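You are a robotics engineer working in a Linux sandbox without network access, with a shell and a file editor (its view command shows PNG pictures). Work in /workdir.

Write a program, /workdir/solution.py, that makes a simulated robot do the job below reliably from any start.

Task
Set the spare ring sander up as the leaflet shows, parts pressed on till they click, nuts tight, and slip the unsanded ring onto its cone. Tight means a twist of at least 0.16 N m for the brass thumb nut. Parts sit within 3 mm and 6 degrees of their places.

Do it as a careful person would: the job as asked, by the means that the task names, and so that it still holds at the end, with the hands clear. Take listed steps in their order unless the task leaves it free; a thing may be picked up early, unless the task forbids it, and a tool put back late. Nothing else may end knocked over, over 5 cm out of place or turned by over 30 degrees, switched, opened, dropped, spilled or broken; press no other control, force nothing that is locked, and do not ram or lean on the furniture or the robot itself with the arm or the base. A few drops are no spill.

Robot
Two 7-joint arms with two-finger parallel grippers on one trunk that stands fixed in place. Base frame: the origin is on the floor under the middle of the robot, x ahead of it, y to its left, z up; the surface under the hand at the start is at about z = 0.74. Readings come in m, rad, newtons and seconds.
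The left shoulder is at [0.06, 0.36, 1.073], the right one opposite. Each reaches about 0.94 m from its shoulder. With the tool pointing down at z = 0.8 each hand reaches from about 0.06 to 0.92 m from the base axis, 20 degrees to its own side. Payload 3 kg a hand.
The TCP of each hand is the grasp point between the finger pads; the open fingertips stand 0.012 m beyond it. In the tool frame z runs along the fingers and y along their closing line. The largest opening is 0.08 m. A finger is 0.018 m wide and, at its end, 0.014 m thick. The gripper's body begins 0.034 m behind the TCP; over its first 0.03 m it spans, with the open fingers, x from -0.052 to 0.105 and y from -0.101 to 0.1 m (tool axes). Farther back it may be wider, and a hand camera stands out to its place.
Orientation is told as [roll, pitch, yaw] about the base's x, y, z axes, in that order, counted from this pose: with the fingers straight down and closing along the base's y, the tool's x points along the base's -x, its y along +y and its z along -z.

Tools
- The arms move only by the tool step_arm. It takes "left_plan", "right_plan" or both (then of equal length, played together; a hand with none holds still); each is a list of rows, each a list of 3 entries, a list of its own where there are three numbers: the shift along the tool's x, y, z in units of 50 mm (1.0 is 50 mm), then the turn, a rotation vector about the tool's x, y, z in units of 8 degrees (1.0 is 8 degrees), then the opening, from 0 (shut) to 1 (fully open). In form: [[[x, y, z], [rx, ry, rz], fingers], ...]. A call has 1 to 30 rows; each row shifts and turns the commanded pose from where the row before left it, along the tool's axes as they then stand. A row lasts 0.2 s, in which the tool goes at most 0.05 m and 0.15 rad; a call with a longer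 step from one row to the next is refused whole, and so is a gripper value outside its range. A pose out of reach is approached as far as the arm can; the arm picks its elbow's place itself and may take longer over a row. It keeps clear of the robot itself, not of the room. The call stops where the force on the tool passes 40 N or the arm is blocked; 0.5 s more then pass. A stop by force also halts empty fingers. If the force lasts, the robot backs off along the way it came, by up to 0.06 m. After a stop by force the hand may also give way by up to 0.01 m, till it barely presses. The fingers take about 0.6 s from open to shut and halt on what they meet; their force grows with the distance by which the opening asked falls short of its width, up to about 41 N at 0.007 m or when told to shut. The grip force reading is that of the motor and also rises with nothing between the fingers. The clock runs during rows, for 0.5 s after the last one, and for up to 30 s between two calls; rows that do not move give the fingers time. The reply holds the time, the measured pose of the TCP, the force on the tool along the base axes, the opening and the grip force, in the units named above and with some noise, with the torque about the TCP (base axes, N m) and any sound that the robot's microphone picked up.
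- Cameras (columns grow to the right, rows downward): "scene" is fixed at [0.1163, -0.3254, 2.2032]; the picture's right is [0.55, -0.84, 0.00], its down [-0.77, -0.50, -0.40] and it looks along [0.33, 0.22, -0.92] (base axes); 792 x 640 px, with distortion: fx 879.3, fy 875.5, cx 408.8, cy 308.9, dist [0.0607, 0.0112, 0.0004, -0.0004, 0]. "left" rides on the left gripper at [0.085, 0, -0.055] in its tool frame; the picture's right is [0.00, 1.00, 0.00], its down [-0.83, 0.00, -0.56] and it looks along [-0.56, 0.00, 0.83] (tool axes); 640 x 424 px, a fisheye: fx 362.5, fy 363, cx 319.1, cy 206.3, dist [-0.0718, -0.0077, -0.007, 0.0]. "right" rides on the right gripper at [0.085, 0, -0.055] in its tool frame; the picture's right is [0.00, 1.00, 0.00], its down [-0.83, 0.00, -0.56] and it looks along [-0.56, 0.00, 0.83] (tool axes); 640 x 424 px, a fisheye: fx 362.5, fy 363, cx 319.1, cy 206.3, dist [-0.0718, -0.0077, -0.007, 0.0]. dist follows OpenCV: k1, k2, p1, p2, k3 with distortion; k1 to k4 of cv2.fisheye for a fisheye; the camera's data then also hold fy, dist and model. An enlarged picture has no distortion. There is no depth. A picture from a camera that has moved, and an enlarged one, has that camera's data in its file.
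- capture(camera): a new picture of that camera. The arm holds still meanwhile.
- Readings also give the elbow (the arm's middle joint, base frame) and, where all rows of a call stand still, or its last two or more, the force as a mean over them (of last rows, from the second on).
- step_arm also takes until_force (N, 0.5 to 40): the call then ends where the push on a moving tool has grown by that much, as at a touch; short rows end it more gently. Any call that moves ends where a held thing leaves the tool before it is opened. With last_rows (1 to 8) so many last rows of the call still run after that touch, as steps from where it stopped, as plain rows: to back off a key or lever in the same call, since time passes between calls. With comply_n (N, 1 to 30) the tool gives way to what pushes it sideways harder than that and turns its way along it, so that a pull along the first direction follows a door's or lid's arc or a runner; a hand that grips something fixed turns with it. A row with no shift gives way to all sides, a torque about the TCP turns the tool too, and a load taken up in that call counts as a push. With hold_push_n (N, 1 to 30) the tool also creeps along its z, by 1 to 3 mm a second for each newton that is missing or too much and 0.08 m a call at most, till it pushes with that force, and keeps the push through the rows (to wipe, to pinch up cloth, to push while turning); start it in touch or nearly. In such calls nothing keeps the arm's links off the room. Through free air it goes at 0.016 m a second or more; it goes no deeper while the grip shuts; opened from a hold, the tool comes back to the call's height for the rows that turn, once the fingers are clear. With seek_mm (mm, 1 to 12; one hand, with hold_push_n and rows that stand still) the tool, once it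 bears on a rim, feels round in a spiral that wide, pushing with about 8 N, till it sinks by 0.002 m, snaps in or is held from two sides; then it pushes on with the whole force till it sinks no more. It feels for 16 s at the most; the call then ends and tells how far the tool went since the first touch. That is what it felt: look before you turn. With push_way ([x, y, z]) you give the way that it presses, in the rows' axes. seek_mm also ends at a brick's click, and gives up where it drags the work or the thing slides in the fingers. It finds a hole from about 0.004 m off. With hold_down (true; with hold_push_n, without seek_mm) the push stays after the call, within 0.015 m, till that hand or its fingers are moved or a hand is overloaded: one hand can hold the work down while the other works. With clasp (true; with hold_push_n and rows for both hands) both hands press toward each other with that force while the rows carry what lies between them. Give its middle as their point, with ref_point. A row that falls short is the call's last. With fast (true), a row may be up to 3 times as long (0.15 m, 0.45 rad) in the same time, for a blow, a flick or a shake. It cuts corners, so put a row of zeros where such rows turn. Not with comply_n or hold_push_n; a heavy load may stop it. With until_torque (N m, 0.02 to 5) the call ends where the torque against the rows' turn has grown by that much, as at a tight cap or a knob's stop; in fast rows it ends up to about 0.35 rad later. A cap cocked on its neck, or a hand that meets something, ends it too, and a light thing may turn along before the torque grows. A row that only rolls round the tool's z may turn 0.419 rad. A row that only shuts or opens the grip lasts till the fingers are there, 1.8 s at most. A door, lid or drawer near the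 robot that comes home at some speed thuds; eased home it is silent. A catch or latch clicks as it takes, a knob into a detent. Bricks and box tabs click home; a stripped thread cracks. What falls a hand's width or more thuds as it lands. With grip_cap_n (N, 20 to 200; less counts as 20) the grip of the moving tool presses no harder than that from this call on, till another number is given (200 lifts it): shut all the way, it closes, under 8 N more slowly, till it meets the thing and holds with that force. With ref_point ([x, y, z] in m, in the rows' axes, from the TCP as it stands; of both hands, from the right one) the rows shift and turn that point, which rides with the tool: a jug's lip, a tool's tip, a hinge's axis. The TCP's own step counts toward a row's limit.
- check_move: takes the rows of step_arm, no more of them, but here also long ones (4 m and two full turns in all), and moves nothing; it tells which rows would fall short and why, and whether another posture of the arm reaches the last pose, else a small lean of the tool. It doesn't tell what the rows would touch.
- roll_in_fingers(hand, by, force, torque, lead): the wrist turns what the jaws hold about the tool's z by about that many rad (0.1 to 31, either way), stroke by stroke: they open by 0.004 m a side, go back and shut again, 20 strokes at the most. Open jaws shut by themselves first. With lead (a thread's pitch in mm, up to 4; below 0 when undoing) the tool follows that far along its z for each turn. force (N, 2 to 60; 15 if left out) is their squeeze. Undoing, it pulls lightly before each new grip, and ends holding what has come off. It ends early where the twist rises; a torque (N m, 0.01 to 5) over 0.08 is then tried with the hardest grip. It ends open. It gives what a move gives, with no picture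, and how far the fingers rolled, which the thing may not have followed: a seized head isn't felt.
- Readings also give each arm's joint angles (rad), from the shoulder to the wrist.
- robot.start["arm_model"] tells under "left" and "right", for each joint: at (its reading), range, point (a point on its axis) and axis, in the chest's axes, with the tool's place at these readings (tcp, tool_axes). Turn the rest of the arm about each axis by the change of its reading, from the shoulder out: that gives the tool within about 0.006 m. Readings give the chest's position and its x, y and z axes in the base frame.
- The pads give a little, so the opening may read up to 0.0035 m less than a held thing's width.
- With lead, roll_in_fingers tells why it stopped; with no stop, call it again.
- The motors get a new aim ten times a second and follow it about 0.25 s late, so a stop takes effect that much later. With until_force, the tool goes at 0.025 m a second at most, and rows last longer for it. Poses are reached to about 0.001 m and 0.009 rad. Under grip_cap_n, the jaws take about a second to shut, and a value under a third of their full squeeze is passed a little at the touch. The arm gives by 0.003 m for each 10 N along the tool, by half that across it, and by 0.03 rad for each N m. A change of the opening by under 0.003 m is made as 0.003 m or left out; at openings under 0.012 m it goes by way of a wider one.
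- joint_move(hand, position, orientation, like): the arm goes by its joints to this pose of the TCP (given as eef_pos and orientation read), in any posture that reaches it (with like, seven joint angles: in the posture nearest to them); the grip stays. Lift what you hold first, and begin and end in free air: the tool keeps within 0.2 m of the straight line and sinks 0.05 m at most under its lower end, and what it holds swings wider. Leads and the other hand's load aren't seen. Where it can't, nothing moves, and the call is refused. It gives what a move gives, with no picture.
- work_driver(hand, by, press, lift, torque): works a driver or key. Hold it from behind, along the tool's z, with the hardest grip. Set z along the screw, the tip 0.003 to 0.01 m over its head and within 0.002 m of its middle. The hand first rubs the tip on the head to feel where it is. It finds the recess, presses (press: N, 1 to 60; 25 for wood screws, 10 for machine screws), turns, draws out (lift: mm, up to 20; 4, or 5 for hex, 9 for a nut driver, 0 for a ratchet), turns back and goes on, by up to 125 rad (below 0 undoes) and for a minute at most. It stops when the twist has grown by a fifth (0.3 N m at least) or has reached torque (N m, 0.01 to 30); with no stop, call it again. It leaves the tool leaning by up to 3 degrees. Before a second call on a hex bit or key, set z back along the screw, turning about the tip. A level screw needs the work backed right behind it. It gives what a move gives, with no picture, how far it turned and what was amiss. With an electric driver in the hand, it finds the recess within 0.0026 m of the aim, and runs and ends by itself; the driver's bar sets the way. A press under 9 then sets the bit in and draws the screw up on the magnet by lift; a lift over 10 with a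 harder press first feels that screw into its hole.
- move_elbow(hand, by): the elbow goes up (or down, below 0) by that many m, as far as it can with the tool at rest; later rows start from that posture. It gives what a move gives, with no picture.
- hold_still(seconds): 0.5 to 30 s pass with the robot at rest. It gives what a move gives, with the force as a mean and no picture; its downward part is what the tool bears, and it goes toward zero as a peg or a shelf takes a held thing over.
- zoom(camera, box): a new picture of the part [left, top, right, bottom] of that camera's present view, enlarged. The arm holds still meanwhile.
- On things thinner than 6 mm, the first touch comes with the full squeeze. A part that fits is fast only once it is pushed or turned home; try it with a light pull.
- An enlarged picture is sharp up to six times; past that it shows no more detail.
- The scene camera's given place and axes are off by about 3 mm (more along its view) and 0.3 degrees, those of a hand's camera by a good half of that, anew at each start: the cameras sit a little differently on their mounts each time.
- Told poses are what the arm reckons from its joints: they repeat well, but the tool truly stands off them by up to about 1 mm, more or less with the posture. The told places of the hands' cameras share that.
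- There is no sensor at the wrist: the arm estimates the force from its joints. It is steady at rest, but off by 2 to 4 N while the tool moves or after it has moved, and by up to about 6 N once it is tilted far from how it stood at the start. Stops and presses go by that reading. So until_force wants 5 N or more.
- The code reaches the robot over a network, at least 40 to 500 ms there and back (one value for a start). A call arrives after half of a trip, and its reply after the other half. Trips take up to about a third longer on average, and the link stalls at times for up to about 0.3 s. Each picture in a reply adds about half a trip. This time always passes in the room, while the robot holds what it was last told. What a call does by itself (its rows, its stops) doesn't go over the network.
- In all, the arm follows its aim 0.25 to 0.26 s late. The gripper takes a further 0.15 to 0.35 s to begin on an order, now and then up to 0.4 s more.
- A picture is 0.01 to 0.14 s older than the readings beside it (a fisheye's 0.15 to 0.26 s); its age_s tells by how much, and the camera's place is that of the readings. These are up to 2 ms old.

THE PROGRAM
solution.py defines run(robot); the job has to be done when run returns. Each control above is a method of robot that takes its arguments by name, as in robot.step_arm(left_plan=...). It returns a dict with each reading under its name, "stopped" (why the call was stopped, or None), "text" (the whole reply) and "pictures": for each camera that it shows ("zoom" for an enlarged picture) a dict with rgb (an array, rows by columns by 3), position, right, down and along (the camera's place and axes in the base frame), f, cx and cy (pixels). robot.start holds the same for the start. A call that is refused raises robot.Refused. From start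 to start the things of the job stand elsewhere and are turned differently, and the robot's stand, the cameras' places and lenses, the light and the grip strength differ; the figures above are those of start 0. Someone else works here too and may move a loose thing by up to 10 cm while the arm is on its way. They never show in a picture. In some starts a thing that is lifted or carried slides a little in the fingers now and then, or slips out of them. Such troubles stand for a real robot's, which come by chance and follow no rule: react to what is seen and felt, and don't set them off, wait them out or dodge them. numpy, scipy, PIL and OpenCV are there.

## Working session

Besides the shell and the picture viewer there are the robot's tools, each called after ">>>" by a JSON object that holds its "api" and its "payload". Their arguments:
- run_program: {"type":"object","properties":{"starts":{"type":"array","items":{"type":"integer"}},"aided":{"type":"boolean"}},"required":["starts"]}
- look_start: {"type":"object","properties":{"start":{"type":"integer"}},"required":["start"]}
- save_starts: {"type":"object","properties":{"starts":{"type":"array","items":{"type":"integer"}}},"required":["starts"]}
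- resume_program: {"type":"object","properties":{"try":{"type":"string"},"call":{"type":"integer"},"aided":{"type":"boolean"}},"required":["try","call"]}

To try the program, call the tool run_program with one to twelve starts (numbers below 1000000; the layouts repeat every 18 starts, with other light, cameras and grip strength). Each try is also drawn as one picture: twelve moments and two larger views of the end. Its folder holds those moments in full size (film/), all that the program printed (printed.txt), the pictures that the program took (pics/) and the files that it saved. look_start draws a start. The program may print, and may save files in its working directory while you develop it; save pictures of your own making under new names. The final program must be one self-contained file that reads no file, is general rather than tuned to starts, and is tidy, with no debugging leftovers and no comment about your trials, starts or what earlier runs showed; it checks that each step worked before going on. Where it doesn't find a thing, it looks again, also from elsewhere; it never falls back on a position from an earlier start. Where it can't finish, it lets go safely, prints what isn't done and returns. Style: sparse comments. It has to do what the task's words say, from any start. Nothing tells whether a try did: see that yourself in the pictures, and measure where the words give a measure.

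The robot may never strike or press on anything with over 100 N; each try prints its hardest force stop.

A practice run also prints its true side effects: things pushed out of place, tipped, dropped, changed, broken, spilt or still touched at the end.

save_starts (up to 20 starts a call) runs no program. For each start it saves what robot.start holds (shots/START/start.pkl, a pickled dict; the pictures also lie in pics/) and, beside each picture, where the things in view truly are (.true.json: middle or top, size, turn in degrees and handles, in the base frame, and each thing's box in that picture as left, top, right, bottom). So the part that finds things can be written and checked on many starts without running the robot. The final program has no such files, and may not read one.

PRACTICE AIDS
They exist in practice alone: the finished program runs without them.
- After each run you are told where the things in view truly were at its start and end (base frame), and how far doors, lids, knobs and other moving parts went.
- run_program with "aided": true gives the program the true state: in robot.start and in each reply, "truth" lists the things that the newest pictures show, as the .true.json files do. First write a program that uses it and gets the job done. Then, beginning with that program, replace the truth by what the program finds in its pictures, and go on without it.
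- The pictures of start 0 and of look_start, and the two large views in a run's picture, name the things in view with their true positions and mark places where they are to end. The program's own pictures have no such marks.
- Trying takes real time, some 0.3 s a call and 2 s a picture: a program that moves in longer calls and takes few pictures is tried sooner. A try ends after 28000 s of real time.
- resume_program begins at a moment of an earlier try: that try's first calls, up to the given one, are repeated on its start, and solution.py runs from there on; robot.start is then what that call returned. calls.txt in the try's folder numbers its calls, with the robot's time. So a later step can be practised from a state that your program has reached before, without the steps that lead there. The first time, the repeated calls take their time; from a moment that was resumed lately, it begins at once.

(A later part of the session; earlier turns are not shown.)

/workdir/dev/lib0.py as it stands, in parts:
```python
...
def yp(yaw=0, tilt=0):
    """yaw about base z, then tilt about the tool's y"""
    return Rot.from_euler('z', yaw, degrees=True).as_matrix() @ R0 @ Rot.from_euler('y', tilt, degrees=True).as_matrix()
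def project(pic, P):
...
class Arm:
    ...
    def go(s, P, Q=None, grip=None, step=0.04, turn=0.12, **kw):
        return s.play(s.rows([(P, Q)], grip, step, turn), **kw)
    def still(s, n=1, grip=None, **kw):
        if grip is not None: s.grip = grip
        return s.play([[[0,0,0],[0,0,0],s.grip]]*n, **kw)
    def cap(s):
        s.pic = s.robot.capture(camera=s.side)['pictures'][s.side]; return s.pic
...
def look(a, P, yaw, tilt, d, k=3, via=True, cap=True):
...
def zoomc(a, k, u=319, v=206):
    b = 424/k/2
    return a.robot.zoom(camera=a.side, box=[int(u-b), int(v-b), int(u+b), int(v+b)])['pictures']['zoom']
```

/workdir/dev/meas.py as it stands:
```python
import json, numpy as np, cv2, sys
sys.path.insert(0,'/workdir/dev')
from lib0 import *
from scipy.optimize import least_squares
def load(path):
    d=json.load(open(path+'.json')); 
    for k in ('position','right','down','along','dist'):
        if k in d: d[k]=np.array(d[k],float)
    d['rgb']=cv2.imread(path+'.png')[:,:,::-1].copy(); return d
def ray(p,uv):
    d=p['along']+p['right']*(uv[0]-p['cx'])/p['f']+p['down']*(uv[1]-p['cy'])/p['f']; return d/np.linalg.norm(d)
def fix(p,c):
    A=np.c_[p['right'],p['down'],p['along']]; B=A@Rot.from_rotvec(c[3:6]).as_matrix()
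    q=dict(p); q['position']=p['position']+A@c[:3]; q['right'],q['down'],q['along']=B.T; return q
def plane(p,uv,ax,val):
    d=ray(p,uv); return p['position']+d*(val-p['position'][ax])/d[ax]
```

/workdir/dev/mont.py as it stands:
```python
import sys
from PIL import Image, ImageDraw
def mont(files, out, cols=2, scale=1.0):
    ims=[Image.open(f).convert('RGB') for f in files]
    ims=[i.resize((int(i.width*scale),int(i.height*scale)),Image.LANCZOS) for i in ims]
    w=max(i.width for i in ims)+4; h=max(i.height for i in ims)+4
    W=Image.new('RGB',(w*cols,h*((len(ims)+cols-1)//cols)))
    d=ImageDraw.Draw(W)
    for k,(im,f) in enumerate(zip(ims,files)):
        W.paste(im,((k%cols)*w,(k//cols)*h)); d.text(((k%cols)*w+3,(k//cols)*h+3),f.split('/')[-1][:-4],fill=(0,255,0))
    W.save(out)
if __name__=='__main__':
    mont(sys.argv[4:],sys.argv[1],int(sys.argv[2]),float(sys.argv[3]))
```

```bash
cd /workdir; python3 - <<'E'
import sys; sys.path.insert(0,'/workdir/dev')
from meas import *
c=np.array([ 0.0005,-0.0023,0.0007,0.0047,-0.0014,-0.0005])
P={n:fix(load(f'/workdir/runs/004_start0/pics/{n:03d}_zoom'),c) for n in (3,6,8,11,13,16,18,21,23,25,28,30,33,35,37,40,42,49,51,54)}
def tri(obs):
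    A=np.zeros((3,3));b=np.zeros(3)
    for k,u,v in obs:
        d=ray(P[k],(u,v)); M=np.eye(3)-np.outer(d,d); A+=M; b+=M@P[k]['position']
    return np.linalg.solve(A,b)
print('socket outer top corner near-right(+y)',tri([(3,441,309),(6,1083-644,287),(8,1545-1288,259)]))
print('socket outer top corner far-right(+y)',tri([(3,433,446),(6,1077-644,441),(8,1727-1288,260)]))
print('socket outer top corner near-left(-y)',tri([(3,191,310),(6,841-644,288),(8,1553-1288,458)]))
print('pad corner near +y',tri([(3,621,252),(6,1253-644,237),(8,1484-1288,66)]))
print('shoulder', tri([(16,1638-1288,1130-644),(18,350,1750-1288)]))
# left shaft
p=P[16]
for uv in [(1594,712),(1686,708),(1609,693),(1670,692),(1567,1130),(1709,1130),(1472,1230),(1805,1240),(1638,1250)]:
    print(uv,plane(p,(uv[0]-1288,uv[1]-644),2,0.828))
print('flange'); p=P[23]
for uv in [(1417,1612),(1791,1612),(1411,1620),(1797,1620),(1522,1607),(1684,1607),(1531,1613),(1675,1613)]:
    print(uv,plane(p,(uv[0]-1288,uv[1]-1288),2,0.7645))
print('drum'); p=P[21]
for uv in [(716,1660),(1202,1660),(896,1642),(1022,1642),(903,1648),(1015,1648)]:
    print(uv,plane(p,(uv[0]-644,uv[1]-1288),2,0.7745))
print('cover'); p=P[54]
for uv in [(1657,1331),(1964,1326),(1640,1331),(1674,1331)]:
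    print(uv,plane(p,((uv[0]-1548)/.8,(uv[1]-1032)/.8),2,0.782))
print('nut'); p=P[51]
for uv in [(1160,1392),(1421,1392),(1149,1385),(1432,1385),(1243,1396),(1338,1396),(1252,1390),(1329,1390)]:
    print(uv,plane(p,((uv[0]-1032)/.8,(uv[1]-1032)/.8),2,0.756))
print('cap'); p=P[49]
for uv in [(716,1223),(937,1298),(822,1503),(618,1443)]:
    print(uv,plane(p,((uv[0]-516)/.8,(uv[1]-1032)/.8),2,0.766))
print('stud'); p=P[13]
for uv in [(901,900),(970,900),(913,910),(958,910)]:
    print(uv,plane(p,(uv[0]-644,uv[1]-644),2,0.9565))
Q={n:load(f'/workdir/runs/004_start0/pics/{n:03d}_zoom') for n in (58,60,63,65,68,70,73,75,79)}
print('stub'); 
for uv in [(162,380),(172,320),(172,442),(367,320),(367,442)]: print(uv,plane(Q[58],uv,2,0.828))
for uv in [(845,205),(997,205),(920,192)]: print(uv,plane(Q[60],(uv[0]-644,uv[1]),2,0.828))
print('brackets')
for uv in [(1411,183),(1429,197),(1828,181),(1811,195),(1441,463),(1457,453),(1796,461),(1780,452)]: print(uv,plane(Q[63],(uv[0]-1288,uv[1]),2,0.746))
print('taper')
for uv in [(11,953),(11,967),(484,911),(484,1002),(518,908),(518,1002),(616,909),(616,1000)]: print(uv,plane(Q[65],(uv[0],uv[1]-644),2,0.76))
print('cone')
for uv in [(719,943),(719,968),(1132,905),(1132,1007),(1140,895),(1140,1017),(1162,895),(1162,1017),(1218,899),(1218,1014)]: print(uv,plane(Q[68],(uv[0]-644,uv[1]-644),2,0.761))
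for uv in [(1453,1605),(1746,1605),(1470,1605),(1728,1605)]: print(uv,plane(Q[79],(uv[0]-1288,uv[1]-1288),2,0.761))
print('clamp')
for uv in [(145,1585),(476,1585),(176,1582),(446,1582),(184,1585),(440,1585)]: print(uv,plane(Q[73],(uv[0],uv[1]-1288),2,0.762))
print('ring')
for uv in [(838,1548),(1094,1548),(851,1545),(1080,1545)]: print(uv,plane(Q[75],(uv[0]-644,uv[1]-1288),2,0.759))
E
```

```text
socket outer top corner near-right(+y) [0.721  0.0723 0.9076]
socket outer top corner far-right(+y) [0.7533 0.0726 0.9084]
socket outer top corner near-left(-y) [0.721  0.0263 0.9084]
pad corner near +y [0.7121 0.1055 0.9018]
shoulder [0.7373 0.16   0.8289]
(1594, 712) [0.7313 0.2289 0.828 ]
(1686, 708) [0.7431 0.2294 0.828 ]
(1609, 693) [0.7332 0.2315 0.828 ]
(1670, 692) [0.741  0.2316 0.828 ]
(1567, 1130) [0.7265 0.1593 0.828 ]
(1709, 1130) [0.7482 0.1592 0.828 ]
(1472, 1230) [0.7109 0.1386 0.828 ]
(1805, 1240) [0.7644 0.1362 0.828 ]
(1638, 1250) [0.7375 0.1341 0.828 ]
flange
(1417, 1612) [0.546  0.298  0.7645]
(1791, 1612) [0.5787 0.2979 0.7645]
(1411, 1620) [0.5454 0.2971 0.7645]
(1797, 1620) [0.5793 0.2969 0.7645]
(1522, 1607) [0.5552 0.2986 0.7645]
(1684, 1607) [0.5693 0.2985 0.7645]
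(1531, 1613) [0.556  0.2979 0.7645]
(1675, 1613) [0.5686 0.2978 0.7645]
drum
(716, 1660) [0.535  0.3611 0.7745]
(1202, 1660) [0.5891 0.3613 0.7745]
(896, 1642) [0.5551 0.364  0.7745]
(1022, 1642) [0.569  0.3641 0.7745]
(903, 1648) [0.5558 0.3631 0.7745]
(1015, 1648) [0.5682 0.3631 0.7745]
cover
(1657, 1331) [0.7765 0.1915 0.782 ]
(1964, 1326) [0.8115 0.2555 0.782 ]
(1640, 1331) [0.7745 0.188  0.782 ]
(1674, 1331) [0.7785 0.195  0.782 ]
nut
(1160, 1392) [0.7223 0.4107 0.756 ]
(1421, 1392) [0.7223 0.433  0.756 ]
(1149, 1385) [0.7213 0.4098 0.756 ]
(1432, 1385) [0.7213 0.4339 0.756 ]
(1243, 1396) [0.7228 0.4178 0.756 ]
(1338, 1396) [0.7228 0.4259 0.756 ]
(1252, 1390) [0.722  0.4185 0.756 ]
(1329, 1390) [0.722  0.4251 0.756 ]
cap
(716, 1223) [0.7974 0.3825 0.766 ]
(937, 1298) [0.8084 0.4102 0.766 ]
(822, 1503) [0.8435 0.3964 0.766 ]
(618, 1443) [0.8324 0.3682 0.766 ]
stud
(901, 900) [0.7406 0.0128 0.9565]
(970, 900) [0.7348 0.0117 0.9565]
(913, 910) [0.7395 0.0136 0.9565]
(958, 910) [0.7357 0.0129 0.9565]
stub
(162, 380) [ 0.7342 -0.071   0.828 ]
(172, 320) [ 0.725  -0.0694  0.828 ]
(172, 442) [ 0.7441 -0.0702  0.828 ]
(367, 320) [ 0.7249 -0.0451  0.828 ]
(367, 442) [ 0.744  -0.0449  0.828 ]
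(845, 205) [ 0.7447 -0.0715  0.828 ]
(997, 205) [ 0.729  -0.0716  0.828 ]
(920, 192) [ 0.7369 -0.0731  0.828 ]
brackets
(1411, 183) [ 0.672  -0.2242  0.746 ]
(1429, 197) [ 0.6774 -0.2179  0.746 ]
(1828, 181) [ 0.671 -0.067  0.746]
(1811, 195) [ 0.6764 -0.0728  0.746 ]
(1441, 463) [ 0.7992 -0.225   0.746 ]
(1457, 453) [ 0.7938 -0.2173  0.746 ]
(1796, 461) [ 0.7982 -0.0651  0.746 ]
(1780, 452) [ 0.7933 -0.0728  0.746 ]
taper
(11, 953) [ 0.5588 -0.0953  0.76  ]
(11, 967) [ 0.5619 -0.0953  0.76  ]
(484, 911) [0.5499 0.0103 0.76  ]
(484, 1002) [0.5702 0.0103 0.76  ]
(518, 908) [0.5493 0.0179 0.76  ]
(518, 1002) [0.5703 0.0179 0.76  ]
(616, 909) [0.5496 0.0398 0.76  ]
(616, 1000) [0.5699 0.0397 0.76  ]
cone
(719, 943) [ 0.5576 -0.2355  0.761 ]
(719, 968) [ 0.5631 -0.2355  0.761 ]
(1132, 905) [ 0.5486 -0.1442  0.761 ]
(1132, 1007) [ 0.5711 -0.144   0.761 ]
(1140, 895) [ 0.5463 -0.1425  0.761 ]
(1140, 1017) [ 0.5733 -0.1423  0.761 ]
(1162, 895) [ 0.5463 -0.1376  0.761 ]
(1162, 1017) [ 0.5733 -0.1374  0.761 ]
(1218, 899) [ 0.5471 -0.1252  0.761 ]
(1218, 1014) [ 0.5725 -0.125   0.761 ]
(1453, 1605) [ 0.5488 -0.1238  0.761 ]
(1746, 1605) [ 0.5745 -0.124   0.761 ]
(1470, 1605) [ 0.5503 -0.1238  0.761 ]
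(1728, 1605) [ 0.5729 -0.124   0.761 ]
clamp
(145, 1585) [ 0.5764 -0.2807  0.762 ]
(476, 1585) [ 0.548  -0.2806  0.762 ]
(176, 1582) [ 0.5738 -0.2811  0.762 ]
(446, 1582) [ 0.5506 -0.2809  0.762 ]
(184, 1585) [ 0.5731 -0.2807  0.762 ]
(440, 1585) [ 0.5511 -0.2806  0.762 ]
ring
(838, 1548) [ 0.573  -0.3376  0.759 ]
(1094, 1548) [ 0.551  -0.3377  0.759 ]
(851, 1545) [ 0.5719 -0.338   0.759 ]
(1080, 1545) [ 0.5522 -0.3381  0.759 ]
```

```bash
cd /workdir
python3 - <<'E'
import sys,pickle; sys.path.insert(0,'/workdir/dev')
from meas import *
out=[]
for i in range(18):
    s=pickle.load(open(f'/workdir/shots/{i}/start.pkl','rb'))
    th=json.load(open(f'/workdir/shots/{i}/pics/000_scene.true.json'))['things']
    allth=[]
    for c in ('scene','left','right'): allth+=json.load(open(f'/workdir/shots/{i}/pics/000_{c}.true.json'))['things']
    d=[t for t in th if t['name']=='emery drum'][0]['centre']
    F=np.array([d[0]+0.175,d[1]-0.305,0])
    pts=F+np.array([[0,.0365,.957],[0,-.0365,.957],[0,.1817,.828],[0,-.123,.828]]+[[sx*.0585,-.195+sy*.0725,.746] for sx in(-1,1) for sy in (-1,1)])
    p=s['pictures']['scene']; im=p['rgb'][:,:,::-1].copy()
    uv=project(p,pts); c=uv.mean(0).astype(int)
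    im=cv2.resize(im,None,fx=1.5,fy=1.5)
    for u,v in uv: cv2.circle(im,(int(u*1.5),int(v*1.5)),3,(0,0,255),1)
    im=cv2.copyMakeBorder(im,300,300,300,300,0); c=(c*1.5).astype(int)+300
    out.append(im[c[1]-160:c[1]+160,c[0]-170:c[0]+170])
    ds=lambda q:(round(np.hypot(q[0]-.06,q[1]-.36),3),round(np.hypot(q[0]-.06,q[1]+.36),3))
    loose={(t['name'],tuple(t['centre'])) for t in allth if t['name'] in('black capacitor','brass thumb nut','capacitor cover','blue dust pan')}
    print(i,F[:2],' '.join(f"{n.split()[-1]}{np.round(np.array(c[:2])-F[:2],2)}:{min(ds(c))}" for n,c in sorted(loose)), [(t['centre'],t['yaw']) for t in allth if t['name']=='leaflet'][:1])
cv2.imwrite('/workdir/pics/m.png',np.vstack([np.hstack(out[k*6:k*6+6]) for k in range(3)]))
E
```

```text
0 [0.737 0.05 ] capacitor[0.08 0.34]:0.761 pan[-0.04 -0.49]:0.639 nut[-0.37  0.12]:0.362 nut[-0.01  0.37]:0.666 cover[0.06 0.17]:0.747 []
1 [ 0.737 -0.25 ] capacitor[0.13 0.45]:0.822 pan[-0.   -0.38]:0.728 nut[-0.32 -0.03]:0.363 nut[0.11 0.28]:0.852 cover[0.09 0.17]:0.818 []
2 [0.787 0.1  ] pan[-0.02 -0.47]:0.71 nut[-0.14  0.39]:0.603 nut[-0.06  0.11]:0.678 cover[-0.33  0.2 ]:0.401 []
3 [ 0.787 -0.05 ] capacitor[-0.09  0.19]:0.673 pan[-0.04 -0.43]:0.696 nut[-0.3   0.24]:0.459 nut[0.13 0.22]:0.879 cover[-0.15  0.42]:0.578 []
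4 [ 0.787 -0.05 ] capacitor[-0.19  0.44]:0.541 pan[-0.03 -0.34]:0.698 nut[-0.02  0.22]:0.731 nut[0.12 0.2 ]:0.872 cover[0.02 0.36]:0.753 [([0.971, -0.413, 0.873], -90.0)]
5 [0.737 0.   ] capacitor[0.04 0.44]:0.717 pan[-0.11 -0.52]:0.587 nut[-0.1   0.28]:0.58 nut[-0.04  0.33]:0.634 cover[0.05 0.28]:0.735 []
6 [0.787 0.05 ] capacitor[-0.1   0.16]:0.64 pan[-0.02 -0.39]:0.704 nut[-0.29  0.27]:0.44 nut[-0.16  0.4 ]:0.574 cover[0.   0.22]:0.733 []
7 [0.737 0.05 ] capacitor[0.09 0.25]:0.765 pan[-0.09 -0.52]:0.602 nut[-0.06  0.13]:0.638 nut[0.   0.26]:0.68 cover[-0.    0.42]:0.683 []
8 [0.787 0.05 ] capacitor[0.08 0.12]:0.828 pan[-0.04 -0.47]:0.687 nut[-0.29  0.23]:0.448 nut[0.04 0.34]:0.768 cover[0.03 0.23]:0.757 []
9 [0.737 0.05 ] capacitor[-0.11  0.45]:0.589 pan[-0.08 -0.5 ]:0.601 nut[-0.35  0.14]:0.369 nut[0.08 0.08]:0.794 cover[0.06 0.42]:0.744 [([0.9, -0.324, 0.873], -91.0)]
10 [0.787 0.   ] capacitor[0.09 0.07]:0.863 pan[-0.19 -0.5 ]:0.555 nut[-0.05 -0.1 ]:0.726 nut[0.03 0.17]:0.779 cover[0.01 0.39]:0.736 []
11 [0.787 0.1  ] capacitor[0.03 0.13]:0.763 pan[-0.13 -0.52]:0.604 nut[-0.33  0.16]:0.413 nut[-0.06  0.22]:0.672 cover[0.06 0.33]:0.792 []
12 [0.787 0.   ] capacitor[-0.09  0.35]:0.64 pan[-0.04 -0.52]:0.708 nut[-0.26  0.35]:0.465 nut[0.02 0.19]:0.763 cover[-0.06  0.26]:0.678 []
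13 [ 0.737 -0.05 ] capacitor[0.08 0.29]:0.771 pan[-0.01 -0.49]:0.691 nut[-0.03  0.13]:0.707 nut[0.1  0.38]:0.782 cover[0.11 0.21]:0.812 []
14 [0.737 0.   ] capacitor[0.01 0.34]:0.691 pan[-0.08 -0.5 ]:0.616 nut[-0.36  0.19]:0.362 nut[0.04 0.21]:0.736 cover[0.17 0.15]:0.871 [([0.918, -0.376, 0.873], -97.0)]
15 [0.737 0.   ] capacitor[-0.23  0.44]:0.454 pan[-0.   -0.51]:0.69 nut[0.05 0.2 ]:0.744 nut[0.11 0.12]:0.82 cover[0.02 0.34]:0.694 []
16 [ 0.737 -0.05 ] capacitor[-0.24  0.41]:0.439 pan[-0.03 -0.4 ]:0.658 nut[-0.12  0.46]:0.555 nut[-0.1  0.1]:0.651 cover[0.13 0.4 ]:0.807 []
17 [ 0.737 -0.05 ] capacitor[-0.31  0.22]:0.418 pan[-0.04 -0.36]:0.638 nut[-0.25  0.16]:0.496 cover[-0.02  0.34]:0.661 []
```

View /workdir/pics/m.png

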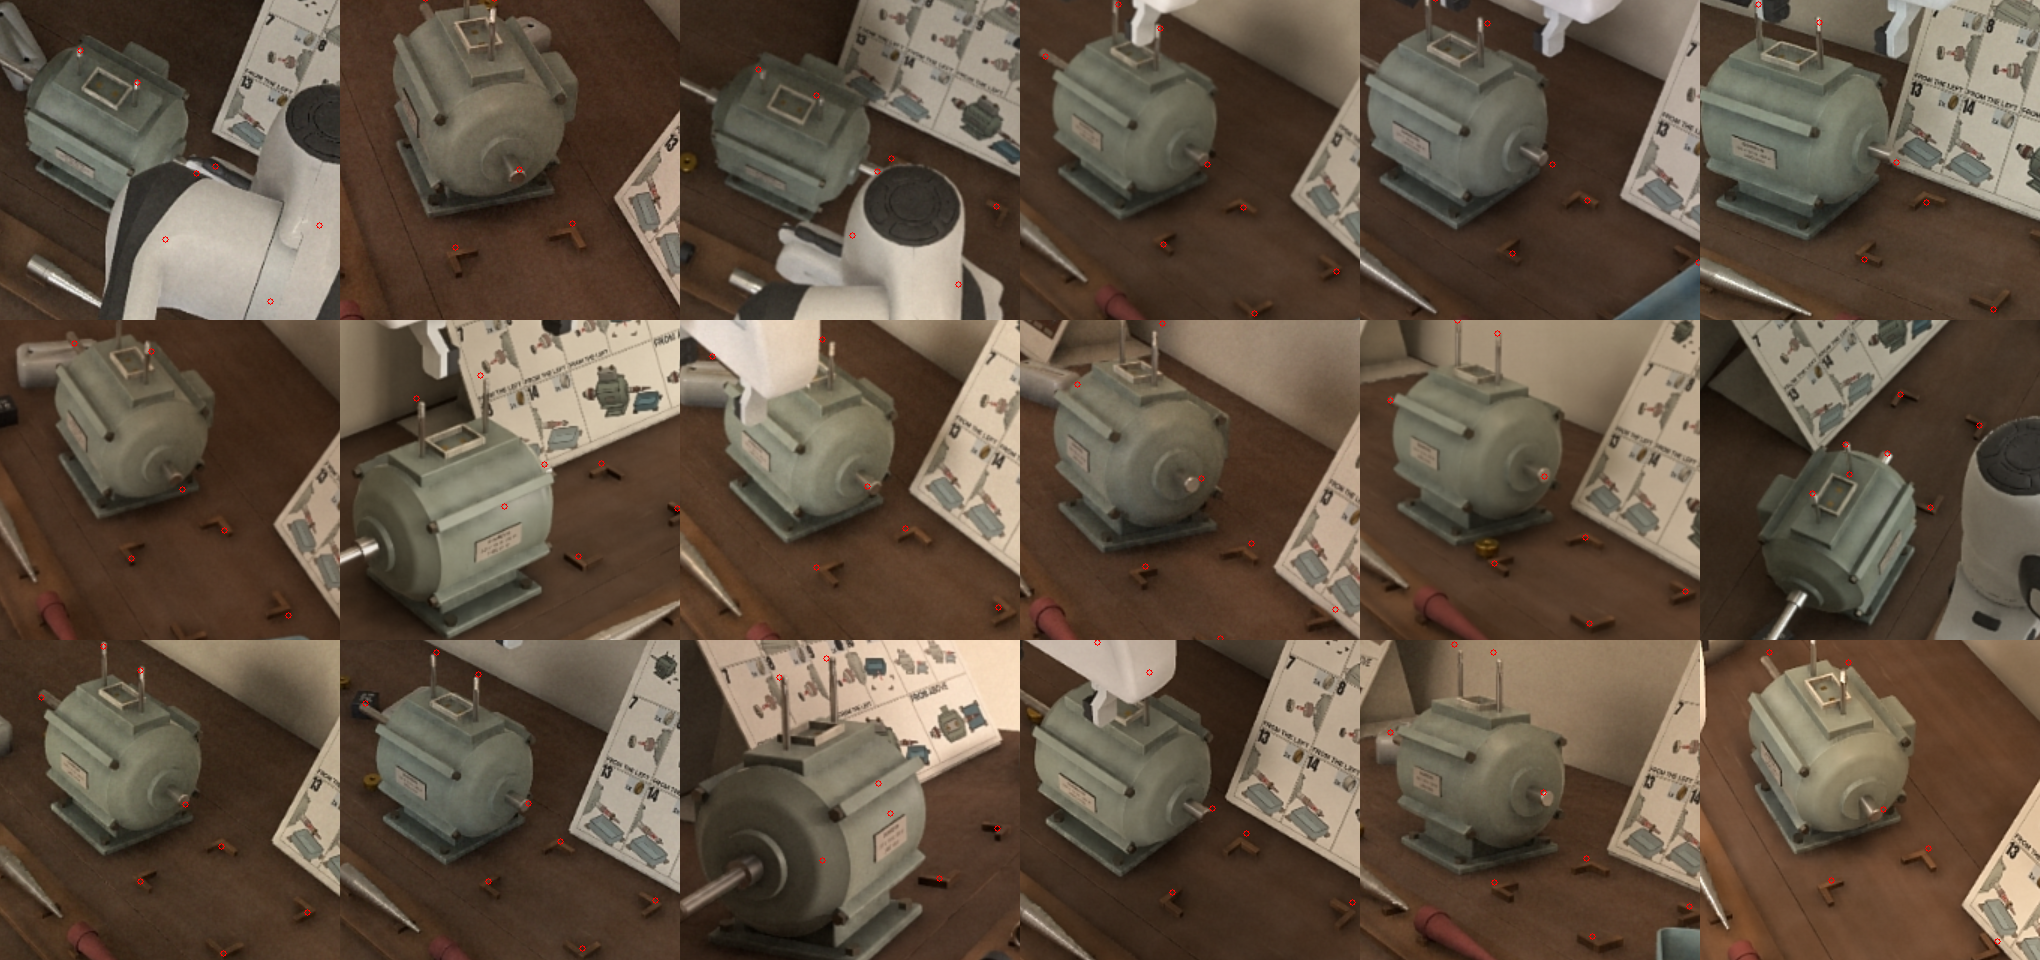

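```bash
cd /workdir
cat >> dev/lib0.py <<'E'
def brief(r, side):
    keep = [l for l in r['text'].split('\n') if not any(l.startswith(k) for k in ('left_','right_','chest','time_s','left joints','right joints'))]
    return f"t={r.get('time_s')} p={r.get(side+'_eef_pos')} o={r.get(side+'_orientation')} F={r.get(side+'_ft_force')} T={r.get(side+'_ft_torque')} op={r.get(side+'_opening')} g={r.get(side+'_gripper_force')} stop={r['stopped']} {keep}"
def tr(robot, name, cam='scene'):
    r = robot.capture(camera=cam)
    return [(t['centre'], t['yaw'], t['tilt']) for t in r['truth'] if t['name']==name]
E
cat > dev/e3.py <<'E'
def run(robot):
    L, Rr = Arm(robot,'left'), Arm(robot,'right')
    def say(tag,a=L): print(tag, brief(a.r,a.side))
    # capacitor: bottom faces yaw+90; tool -x (= yaw direction of the hand) must face the bottom
    c=np.array([0.82,0.389,0.753]); yaw=-22+90
    R=yp(yaw,-15)
    L.go(c+[0,0,0.1],R,grip=0.75); say('above')
    L.go(c+[0,0,0.004],R); L.still(1); say('at')
    L.still(1,grip=0); say('shut')
    L.go(c+[0,0,0.1]); say('up')
    L.go([0.5,0.15,1.0],yp(-90,0)); say('show')
    look(Rr,[0.5,0.15,1.08],90,-56,0.45,1.2)
    look(Rr,[0.5,0.15,1.0],90,-56,0.25,3,via=False)
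    L.go([0.5,0.15,1.0],yp(0,0)); zoomc(Rr,3)
    look(Rr,[0.5,0.15,1.08],90,-56,0.5,1.2,via=False)
    Rr.go([0.45,-0.35,1.1],yp(0))
    L.go([0.45,0.3,0.9],yp(0,0)); say('ready')
    L.go([0.45,0.3,0.85],yp(0,60)); say('tilt')
    L.go([0.45,0.3,0.775]); say('low')
    L.go([0.45,0.3,0.745],until_force=5,step=0.004); say('touch')
    L.cap()
    print(tr(robot,'black capacitor'))
    L.still(1,grip=0.75); say('open')
    print(tr(robot,'black capacitor'))
    L.go(L.p-0.06*L.R[:,2]); L.go([0.45,0.3,0.9],yp(0,0))
    print(tr(robot,'black capacitor'))
    for t in (50,60,70):
        L.go([0.45,0.3,0.9],yp(0,0))
        L.go([0.45,0.42,0.85],yp(0,t),grip=0.5); L.go([0.45,0.42,0.80]); L.go([0.45,0.42,0.74],until_force=5,step=0.004); say(f'tilt {t}')
        L.go([0.45,0.42,0.85])
    for t in (-15,-25,-35):
        L.go([0.45,0.42,0.85],yp(0,t),grip=0.5); L.go([0.45,0.42,0.80]); L.go([0.45,0.42,0.74],until_force=5,step=0.004); say(f'tilt {t}')
        L.go([0.45,0.42,0.85])
E
cat dev/lib0.py dev/e3.py > solution.py
```

```text
(no output)
```

>>> {"api": "run_program", "payload": {"starts": [0], "aided": true}}

```text
start 0: the program ran to its end; ended at 101 s after 53 calls; force stops 0; side effects: none; picture: runs/005_start0/film.png
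truly, at the start (base frame, m): blue dust pan middle [0.694, -0.442, 0.758], turned -9.0 degrees; unsanded ring middle [0.562, -0.33, 0.759], turned 90.0 degrees; steel flange middle [0.562, 0.17, 0.765], turned -90.0 degrees; emery drum middle [0.562, 0.355, 0.774], turned -90.0 degrees; hard felt wheel middle [0.562, 0.23, 0.772], turned -90.0 degrees; steel flange middle [0.562, 0.295, 0.765], turned -90.0 degrees; capacitor cover middle [0.794, 0.223, 0.761], turned 61.0 degrees; steel taper middle [0.562, -0.027, 0.76], turned -118.0 degrees; sandpaper cone middle [0.562, -0.18, 0.761], turned 90.0 degrees; brass clamp ring middle [0.562, -0.275, 0.762], turned -180.0 degrees; black locking collar middle [0.562, 0.105, 0.761], turned 0.0 degrees; black capacitor middle [0.82, 0.389, 0.753], turned -22.0 degrees; brass thumb nut middle [0.723, 0.422, 0.748], turned 116.0 degrees; brass thumb nut middle [0.367, 0.169, 0.748], turned 14.0 degrees
truly, at the end (base frame, m): blue dust pan middle [0.694, -0.442, 0.758], turned -9.0 degrees; unsanded ring middle [0.562, -0.33, 0.759], turned 90.0 degrees; steel flange middle [0.562, 0.17, 0.765], turned -90.0 degrees; emery drum middle [0.562, 0.355, 0.774], turned 4.0 degrees; hard felt wheel middle [0.562, 0.23, 0.772], turned -90.0 degrees; steel flange middle [1.005, 0.297, 0.757], turned 0.0 degrees; capacitor cover middle [0.794, 0.223, 0.761], turned 61.0 degrees; steel taper middle [0.562, -0.027, 0.76], turned -118.0 degrees; sandpaper cone middle [0.562, -0.18, 0.761], turned 90.0 degrees; brass clamp ring middle [0.562, -0.275, 0.762], turned -180.0 degrees; black locking collar middle [0.562, 0.105, 0.761], turned 0.0 degrees; black capacitor middle [0.481, 0.302, 0.753], turned -125.0 degrees; brass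 thumb nut middle [0.723, 0.422, 0.748], turned 116.0 degrees; brass thumb nut middle [0.367, 0.169, 0.748], turned 14.0 degrees; large plain band middle [0.552, 0.624, 0.745], turned -50.0 degrees; largest turquoise ring middle [0.612, 0.598, 0.746], turned -66.0 degrees
"]
STOPPED stopped in row 6 (left hand): the force on the tool changed by as much as was asked; the commanded pose now lies on the row's line, as far along as the tool got
tilt 70 t=74.8 p=[0.4503, 0.4206, 0.782] o=[-0.005, 1.218, -0.003] F=[1.0, -0.7, -1.3] T=[0.5, 0.35, -0.05] op=0.04 g=0.1 stop=stopped in row 6 (left hand): the force on the tool changed by as much as was asked; the commanded pose now lies on the row's line, as far along as the tool got ["stopped in row 6 (left hand): the force on the tool changed by as much as was asked; the commanded pose now lies on the row's line, as far along as the tool got"]
STOPPED stopped in row 14 (left hand): the force on the tool changed by as much as was asked; the commanded pose now lies on the row's line, as far along as the tool got
tilt -15 t=84.5 p=[0.4506, 0.42, 0.7545] o=[-0.003, -0.257, -0.002] F=[0.8, 0.2, 0.4] T=[0.03, 0.19, 0.15] op=0.04 g=0.0 stop=stopped in row 14 (left hand): the force on the tool changed by as much as was asked; the commanded pose now lies on the row's line, as far along as the tool got ["stopped in row 14 (left hand): the force on the tool changed by as much as was asked; the commanded pose now lies on the row's line, as far along as the tool got"]
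STOPPED stopped in row 13 (left hand): the force on the tool changed by as much as was asked; the commanded pose now lies on the row's line, as far along as the tool got
tilt -25 t=92.3 p=[0.4502, 0.4194, 0.7549] o=[-0.002, -0.44, -0.002] F=[-0.2, -1.5, 1.8] T=[0.06, -0.02, 0.38] op=0.04 g=0.1 stop=stopped in row 13 (left hand): the force on the tool changed by as much as was asked; the commanded pose now lies on the row's line, as far along as the tool got ["stopped in row 13 (left hand): the force on the tool changed by as much as was asked; the commanded pose now lies on the row's line, as far along as the tool got"]
STOPPED stopped in row 14 (left hand): the force on the tool changed by as much as was asked; the commanded pose now lies on the row's line, as far along as the tool got
tilt -35 t=99.6 p=[0.45, 0.4201, 0.7551] o=[0.002, -0.611, 0.005] F=[0.9, -1.5, 2.9] T=[-0.08, 0.3, 0.45] op=0.04 g=0.0 stop=stopped in row 14 (left hand): the force on the tool changed by as much as was asked; the commanded pose now lies on the row's line, as far along as the tool got ["stopped in row 14 (left hand): the force on the tool changed by as much as was asked; the commanded pose now lies on the row's line, as far along as the tool got"]
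```

```bash
cd /workdir; cut -c1-230 runs/005_start0/printed.txt | grep -v ^STOPPED | head -40;  python3 dev/mont.py pics/m.png 3 0.8 $(ls runs/005_start0/pics/*.png | grep -v 000_ | head -6)
```

```text
above t=3.0 p=[0.8202, 0.3885, 0.8525] o=[0.003, -0.26, 1.187] F=[-0.4, 0.3, -0.6] T=[-0.03, 0.17, 0.11] op=0.0599 g=0.1 stop=None []
at t=5.5 p=[0.8202, 0.3886, 0.7575] o=[0.001, -0.262, 1.185] F=[-0.4, 0.8, 1.8] T=[-0.1, -0.06, -0.01] op=0.0599 g=0.1 stop=None []
shut t=7.4 p=[0.82, 0.3891, 0.7578] o=[-0.002, -0.267, 1.185] F=[-1.6, -0.1, 0.3] T=[0.0, -0.14, -0.12] op=0.04 g=41.0 stop=None []
up t=9.0 p=[0.8198, 0.3896, 0.8523] o=[-0.003, -0.263, 1.185] F=[2.0, 0.0, 1.0] T=[-0.03, 0.37, 0.08] op=0.04 g=41.2 stop=None []
show t=14.3 p=[0.5006, 0.1495, 1.0006] o=[-0.003, 0.002, -1.573] F=[1.3, 0.7, -0.3] T=[0.0, 0.11, 0.01] op=0.04 g=41.1 stop=None []
look [0.5  0.15 1.08] err [0.     0.0004 0.0002]
look [0.5  0.15 1.  ] err [-0.0003  0.0002  0.    ]
look [0.5  0.15 1.08] err [ 0.0003 -0.0005 -0.0007]
ready t=34.0 p=[0.4497, 0.2995, 0.8991] o=[-0.002, -0.005, -0.002] F=[-0.7, -0.8, 0.2] T=[-0.06, 0.09, 0.04] op=0.04 g=41.0 stop=None []
tilt t=36.6 p=[0.4511, 0.3011, 0.8511] o=[0.012, 1.047, 0.019] F=[-0.1, -1.7, -2.0] T=[0.36, 0.13, -0.24] op=0.04 g=41.4 stop=None []
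low t=37.8 p=[0.4499, 0.2991, 0.774] o=[0.014, 1.04, 0.019] F=[2.3, 0.1, -4.7] T=[0.32, 0.49, -0.07] op=0.04 g=41.5 stop=None []
touch t=39.0 p=[0.4495, 0.2998, 0.7747] o=[0.011, 1.044, 0.018] F=[-0.5, -0.5, -1.6] T=[0.38, 0.26, -0.09] op=0.04 g=41.0 stop=stopped in row 2 (left hand): the force on the tool changed by as much as was asked; the commanded pose
[([0.445, 0.3, 0.773], -90.0, 15)]
open t=41.2 p=[0.4495, 0.2997, 0.7748] o=[0.009, 1.045, 0.016] F=[-0.1, -1.2, -3.3] T=[0.42, 0.49, -0.18] op=0.0599 g=0.1 stop=None []
[([0.481, 0.302, 0.753], -125.0, 90)]
[([0.481, 0.302, 0.753], -125.0, 90)]
tilt 50 t=53.8 p=[0.4502, 0.4196, 0.7548] o=[0.0, 0.865, 0.007] F=[-0.1, 0.8, -1.9] T=[0.06, 0.35, 0.05] op=0.04 g=0.1 stop=stopped in row 13 (left hand): the force on the tool changed by as much as was asked; the commanded pose n
tilt 60 t=64.5 p=[0.4501, 0.4193, 0.7623] o=[0.0, 1.046, 0.0] F=[-0.3, -1.5, -0.9] T=[0.26, 0.11, -0.26] op=0.04 g=0.1 stop=stopped in row 12 (left hand): the force on the tool changed by as much as was asked; the commanded pose n
tilt 70 t=74.8 p=[0.4503, 0.4206, 0.782] o=[-0.005, 1.218, -0.003] F=[1.0, -0.7, -1.3] T=[0.5, 0.35, -0.05] op=0.04 g=0.1 stop=stopped in row 6 (left hand): the force on the tool changed by as much as was asked; the commanded pose
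tilt -15 t=84.5 p=[0.4506, 0.42, 0.7545] o=[-0.003, -0.257, -0.002] F=[0.8, 0.2, 0.4] T=[0.03, 0.19, 0.15] op=0.04 g=0.0 stop=stopped in row 14 (left hand): the force on the tool changed by as much as was asked; the commanded pose
tilt -25 t=92.3 p=[0.4502, 0.4194, 0.7549] o=[-0.002, -0.44, -0.002] F=[-0.2, -1.5, 1.8] T=[0.06, -0.02, 0.38] op=0.04 g=0.1 stop=stopped in row 13 (left hand): the force on the tool changed by as much as was asked; the commanded 
tilt -35 t=99.6 p=[0.45, 0.4201, 0.7551] o=[0.002, -0.611, 0.005] F=[0.9, -1.5, 2.9] T=[-0.08, 0.3, 0.45] op=0.04 g=0.0 stop=stopped in row 14 (left hand): the force on the tool changed by as much as was asked; the commanded pose 
```

View /workdir/pics/m.png

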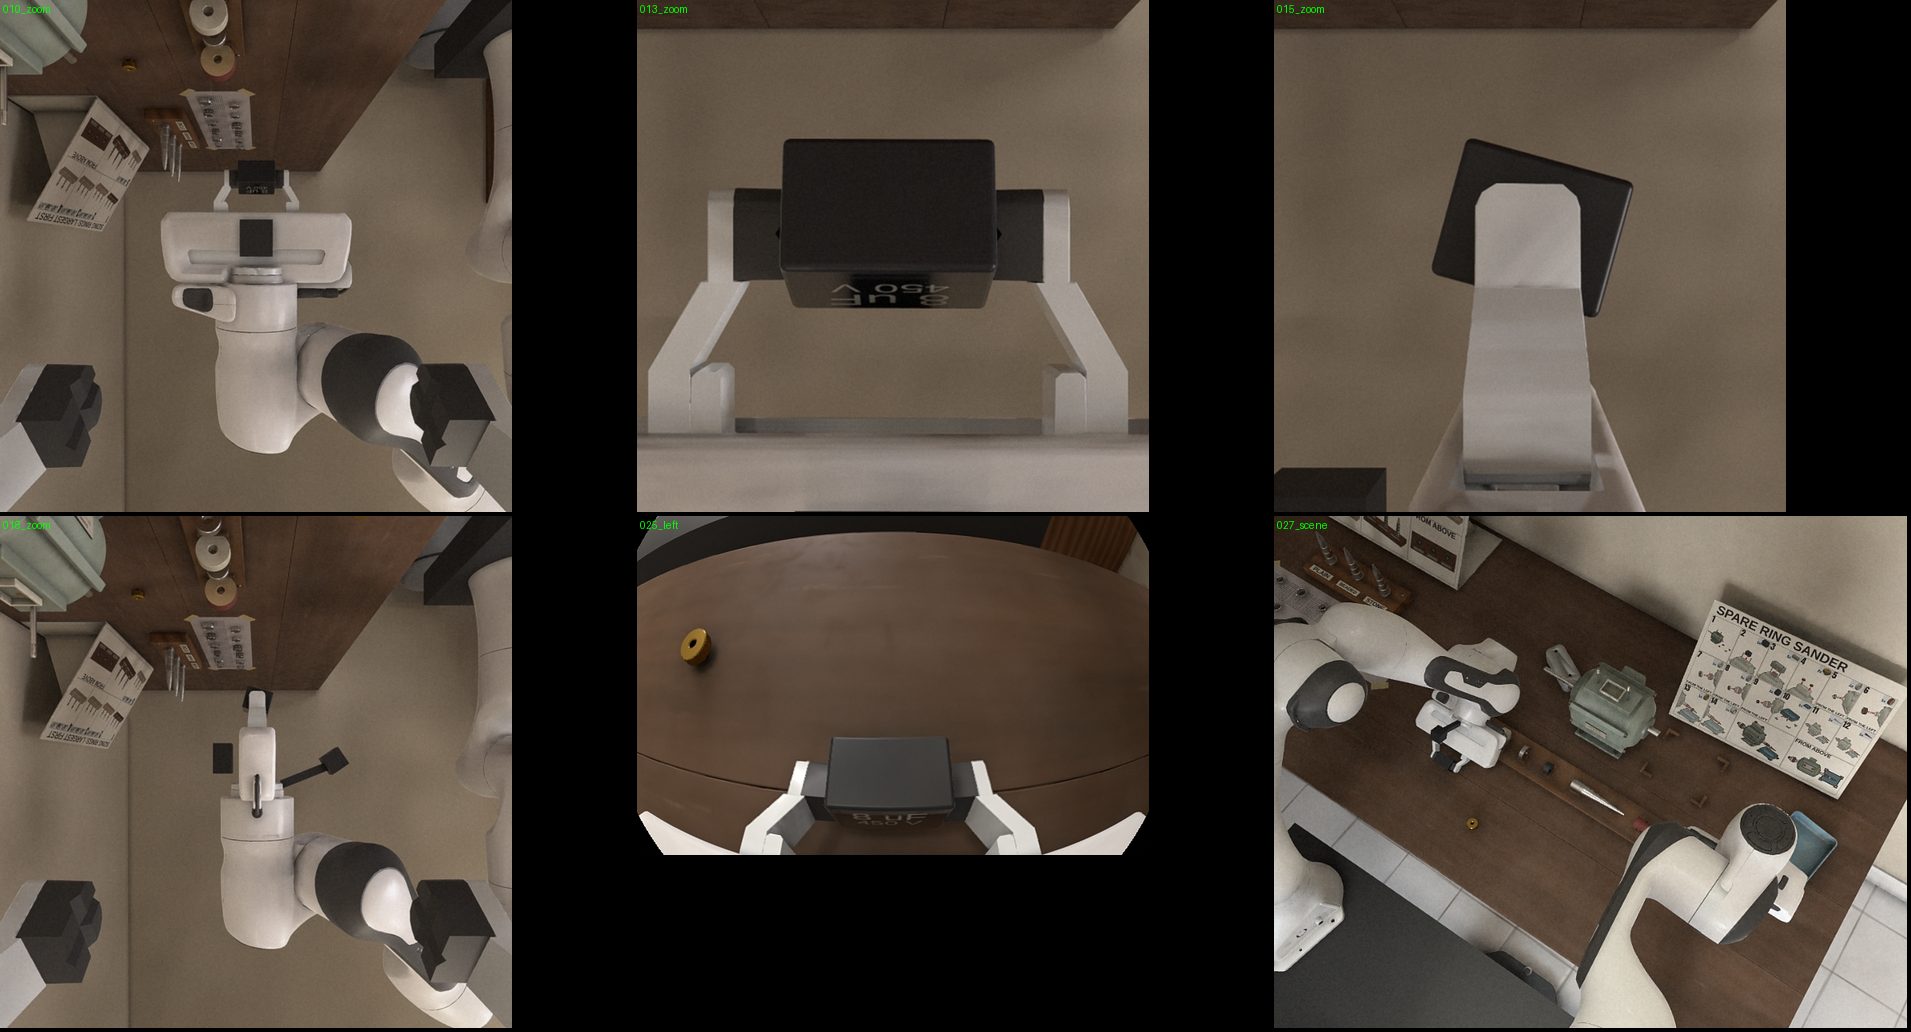

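```bash
cd /workdir; python3 - <<'E'
import sys; sys.path.insert(0,'/workdir/dev')
from meas import *
ims=[]
for n,R,ax in ((10,yp(-90,0),1),(18,yp(0,0),0)):
    p=load(f'/workdir/runs/005_start0/pics/{n:03d}_zoom')
    a=np.arange(-0.2,0.2,0.0005); z=np.arange(-0.32,0.03,0.0005)
    A,Z=np.meshgrid(a,z); T=np.zeros(A.shape+(3,)); T[...,ax]=A; T[...,2]=Z
    uv=project(p,(np.array([0.5,0.15,1.0])+T.reshape(-1,3)@R.T)).reshape(A.shape+(2,)).astype(np.float32)
    im=cv2.remap(p['rgb'][:,:,::-1].copy(),uv[...,0],uv[...,1],cv2.INTER_CUBIC)
    for g in np.arange(-0.2,0.2,0.05):
        u=int((g+0.2)/0.0005); cv2.line(im,(u,0),(u,700),(0,255,0),1); cv2.putText(im,f'{g:.2f}',(u,12),0,0.4,(0,255,255))
    for g in np.arange(-0.3,0.03,0.05):
        v=int((g+0.32)/0.0005); cv2.line(im,(0,v),(800,v),(0,255,0),1); cv2.putText(im,f'{g:.2f}',(0,v),0,0.4,(0,255,255))
    ims.append(im)
cv2.imwrite('/workdir/pics/m.png',np.hstack(ims))
p=load('/workdir/runs/005_start0/pics/013_zoom'); R=yp(-90,0)
for uv in [(781,140),(995,140),(735,188),(708,191),(708,282),(748,282),(648,372),(648,432),(735,370),(735,432),(1070,191),(1128,372)]:
    print(uv,((plane(p,((uv[0]-637)/.8,uv[1]/.8),1,0.141)-[0.5,0.15,1.0])@R))
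p=load('/workdir/runs/005_start0/pics/015_zoom'); R=yp(0,0)
for uv in [(1476,205),(1580,205),(1497,184),(1560,184),(1474,287),(1464,400),(1591,400),(1464,480)]:
    print(uv,((plane(p,((uv[0]-1274)/.8,uv[1]/.8),1,0.15-0.034)-[0.5,0.15,1.0])@R))
E
```

```text
(781, 140) [-0.009   0.0211  0.0233]
(995, 140) [-0.009  -0.0193  0.0233]
(735, 188) [-0.009   0.0297  0.0142]
(708, 191) [-0.009   0.0348  0.0136]
(708, 282) [-0.009   0.0348 -0.0035]
(748, 282) [-0.009   0.0273 -0.0035]
(648, 372) [-0.009   0.0461 -0.0205]
(648, 432) [-0.009   0.0461 -0.0319]
(735, 370) [-0.009   0.0297 -0.0202]
(735, 432) [-0.009   0.0297 -0.0319]
(1070, 191) [-0.009  -0.0335  0.0137]
(1128, 372) [-0.009  -0.0445 -0.0204]
(1476, 205) [-0.009 -0.034  0.01 ]
(1580, 205) [ 0.0086 -0.034   0.0101]
(1497, 184) [-0.0055 -0.034   0.0136]
(1560, 184) [ 0.0052 -0.034   0.0136]
(1474, 287) [-0.0093 -0.034  -0.0038]
(1464, 400) [-0.011 -0.034 -0.023]
(1591, 400) [ 0.0105 -0.034  -0.023 ]
(1464, 480) [-0.011  -0.034  -0.0365]
```

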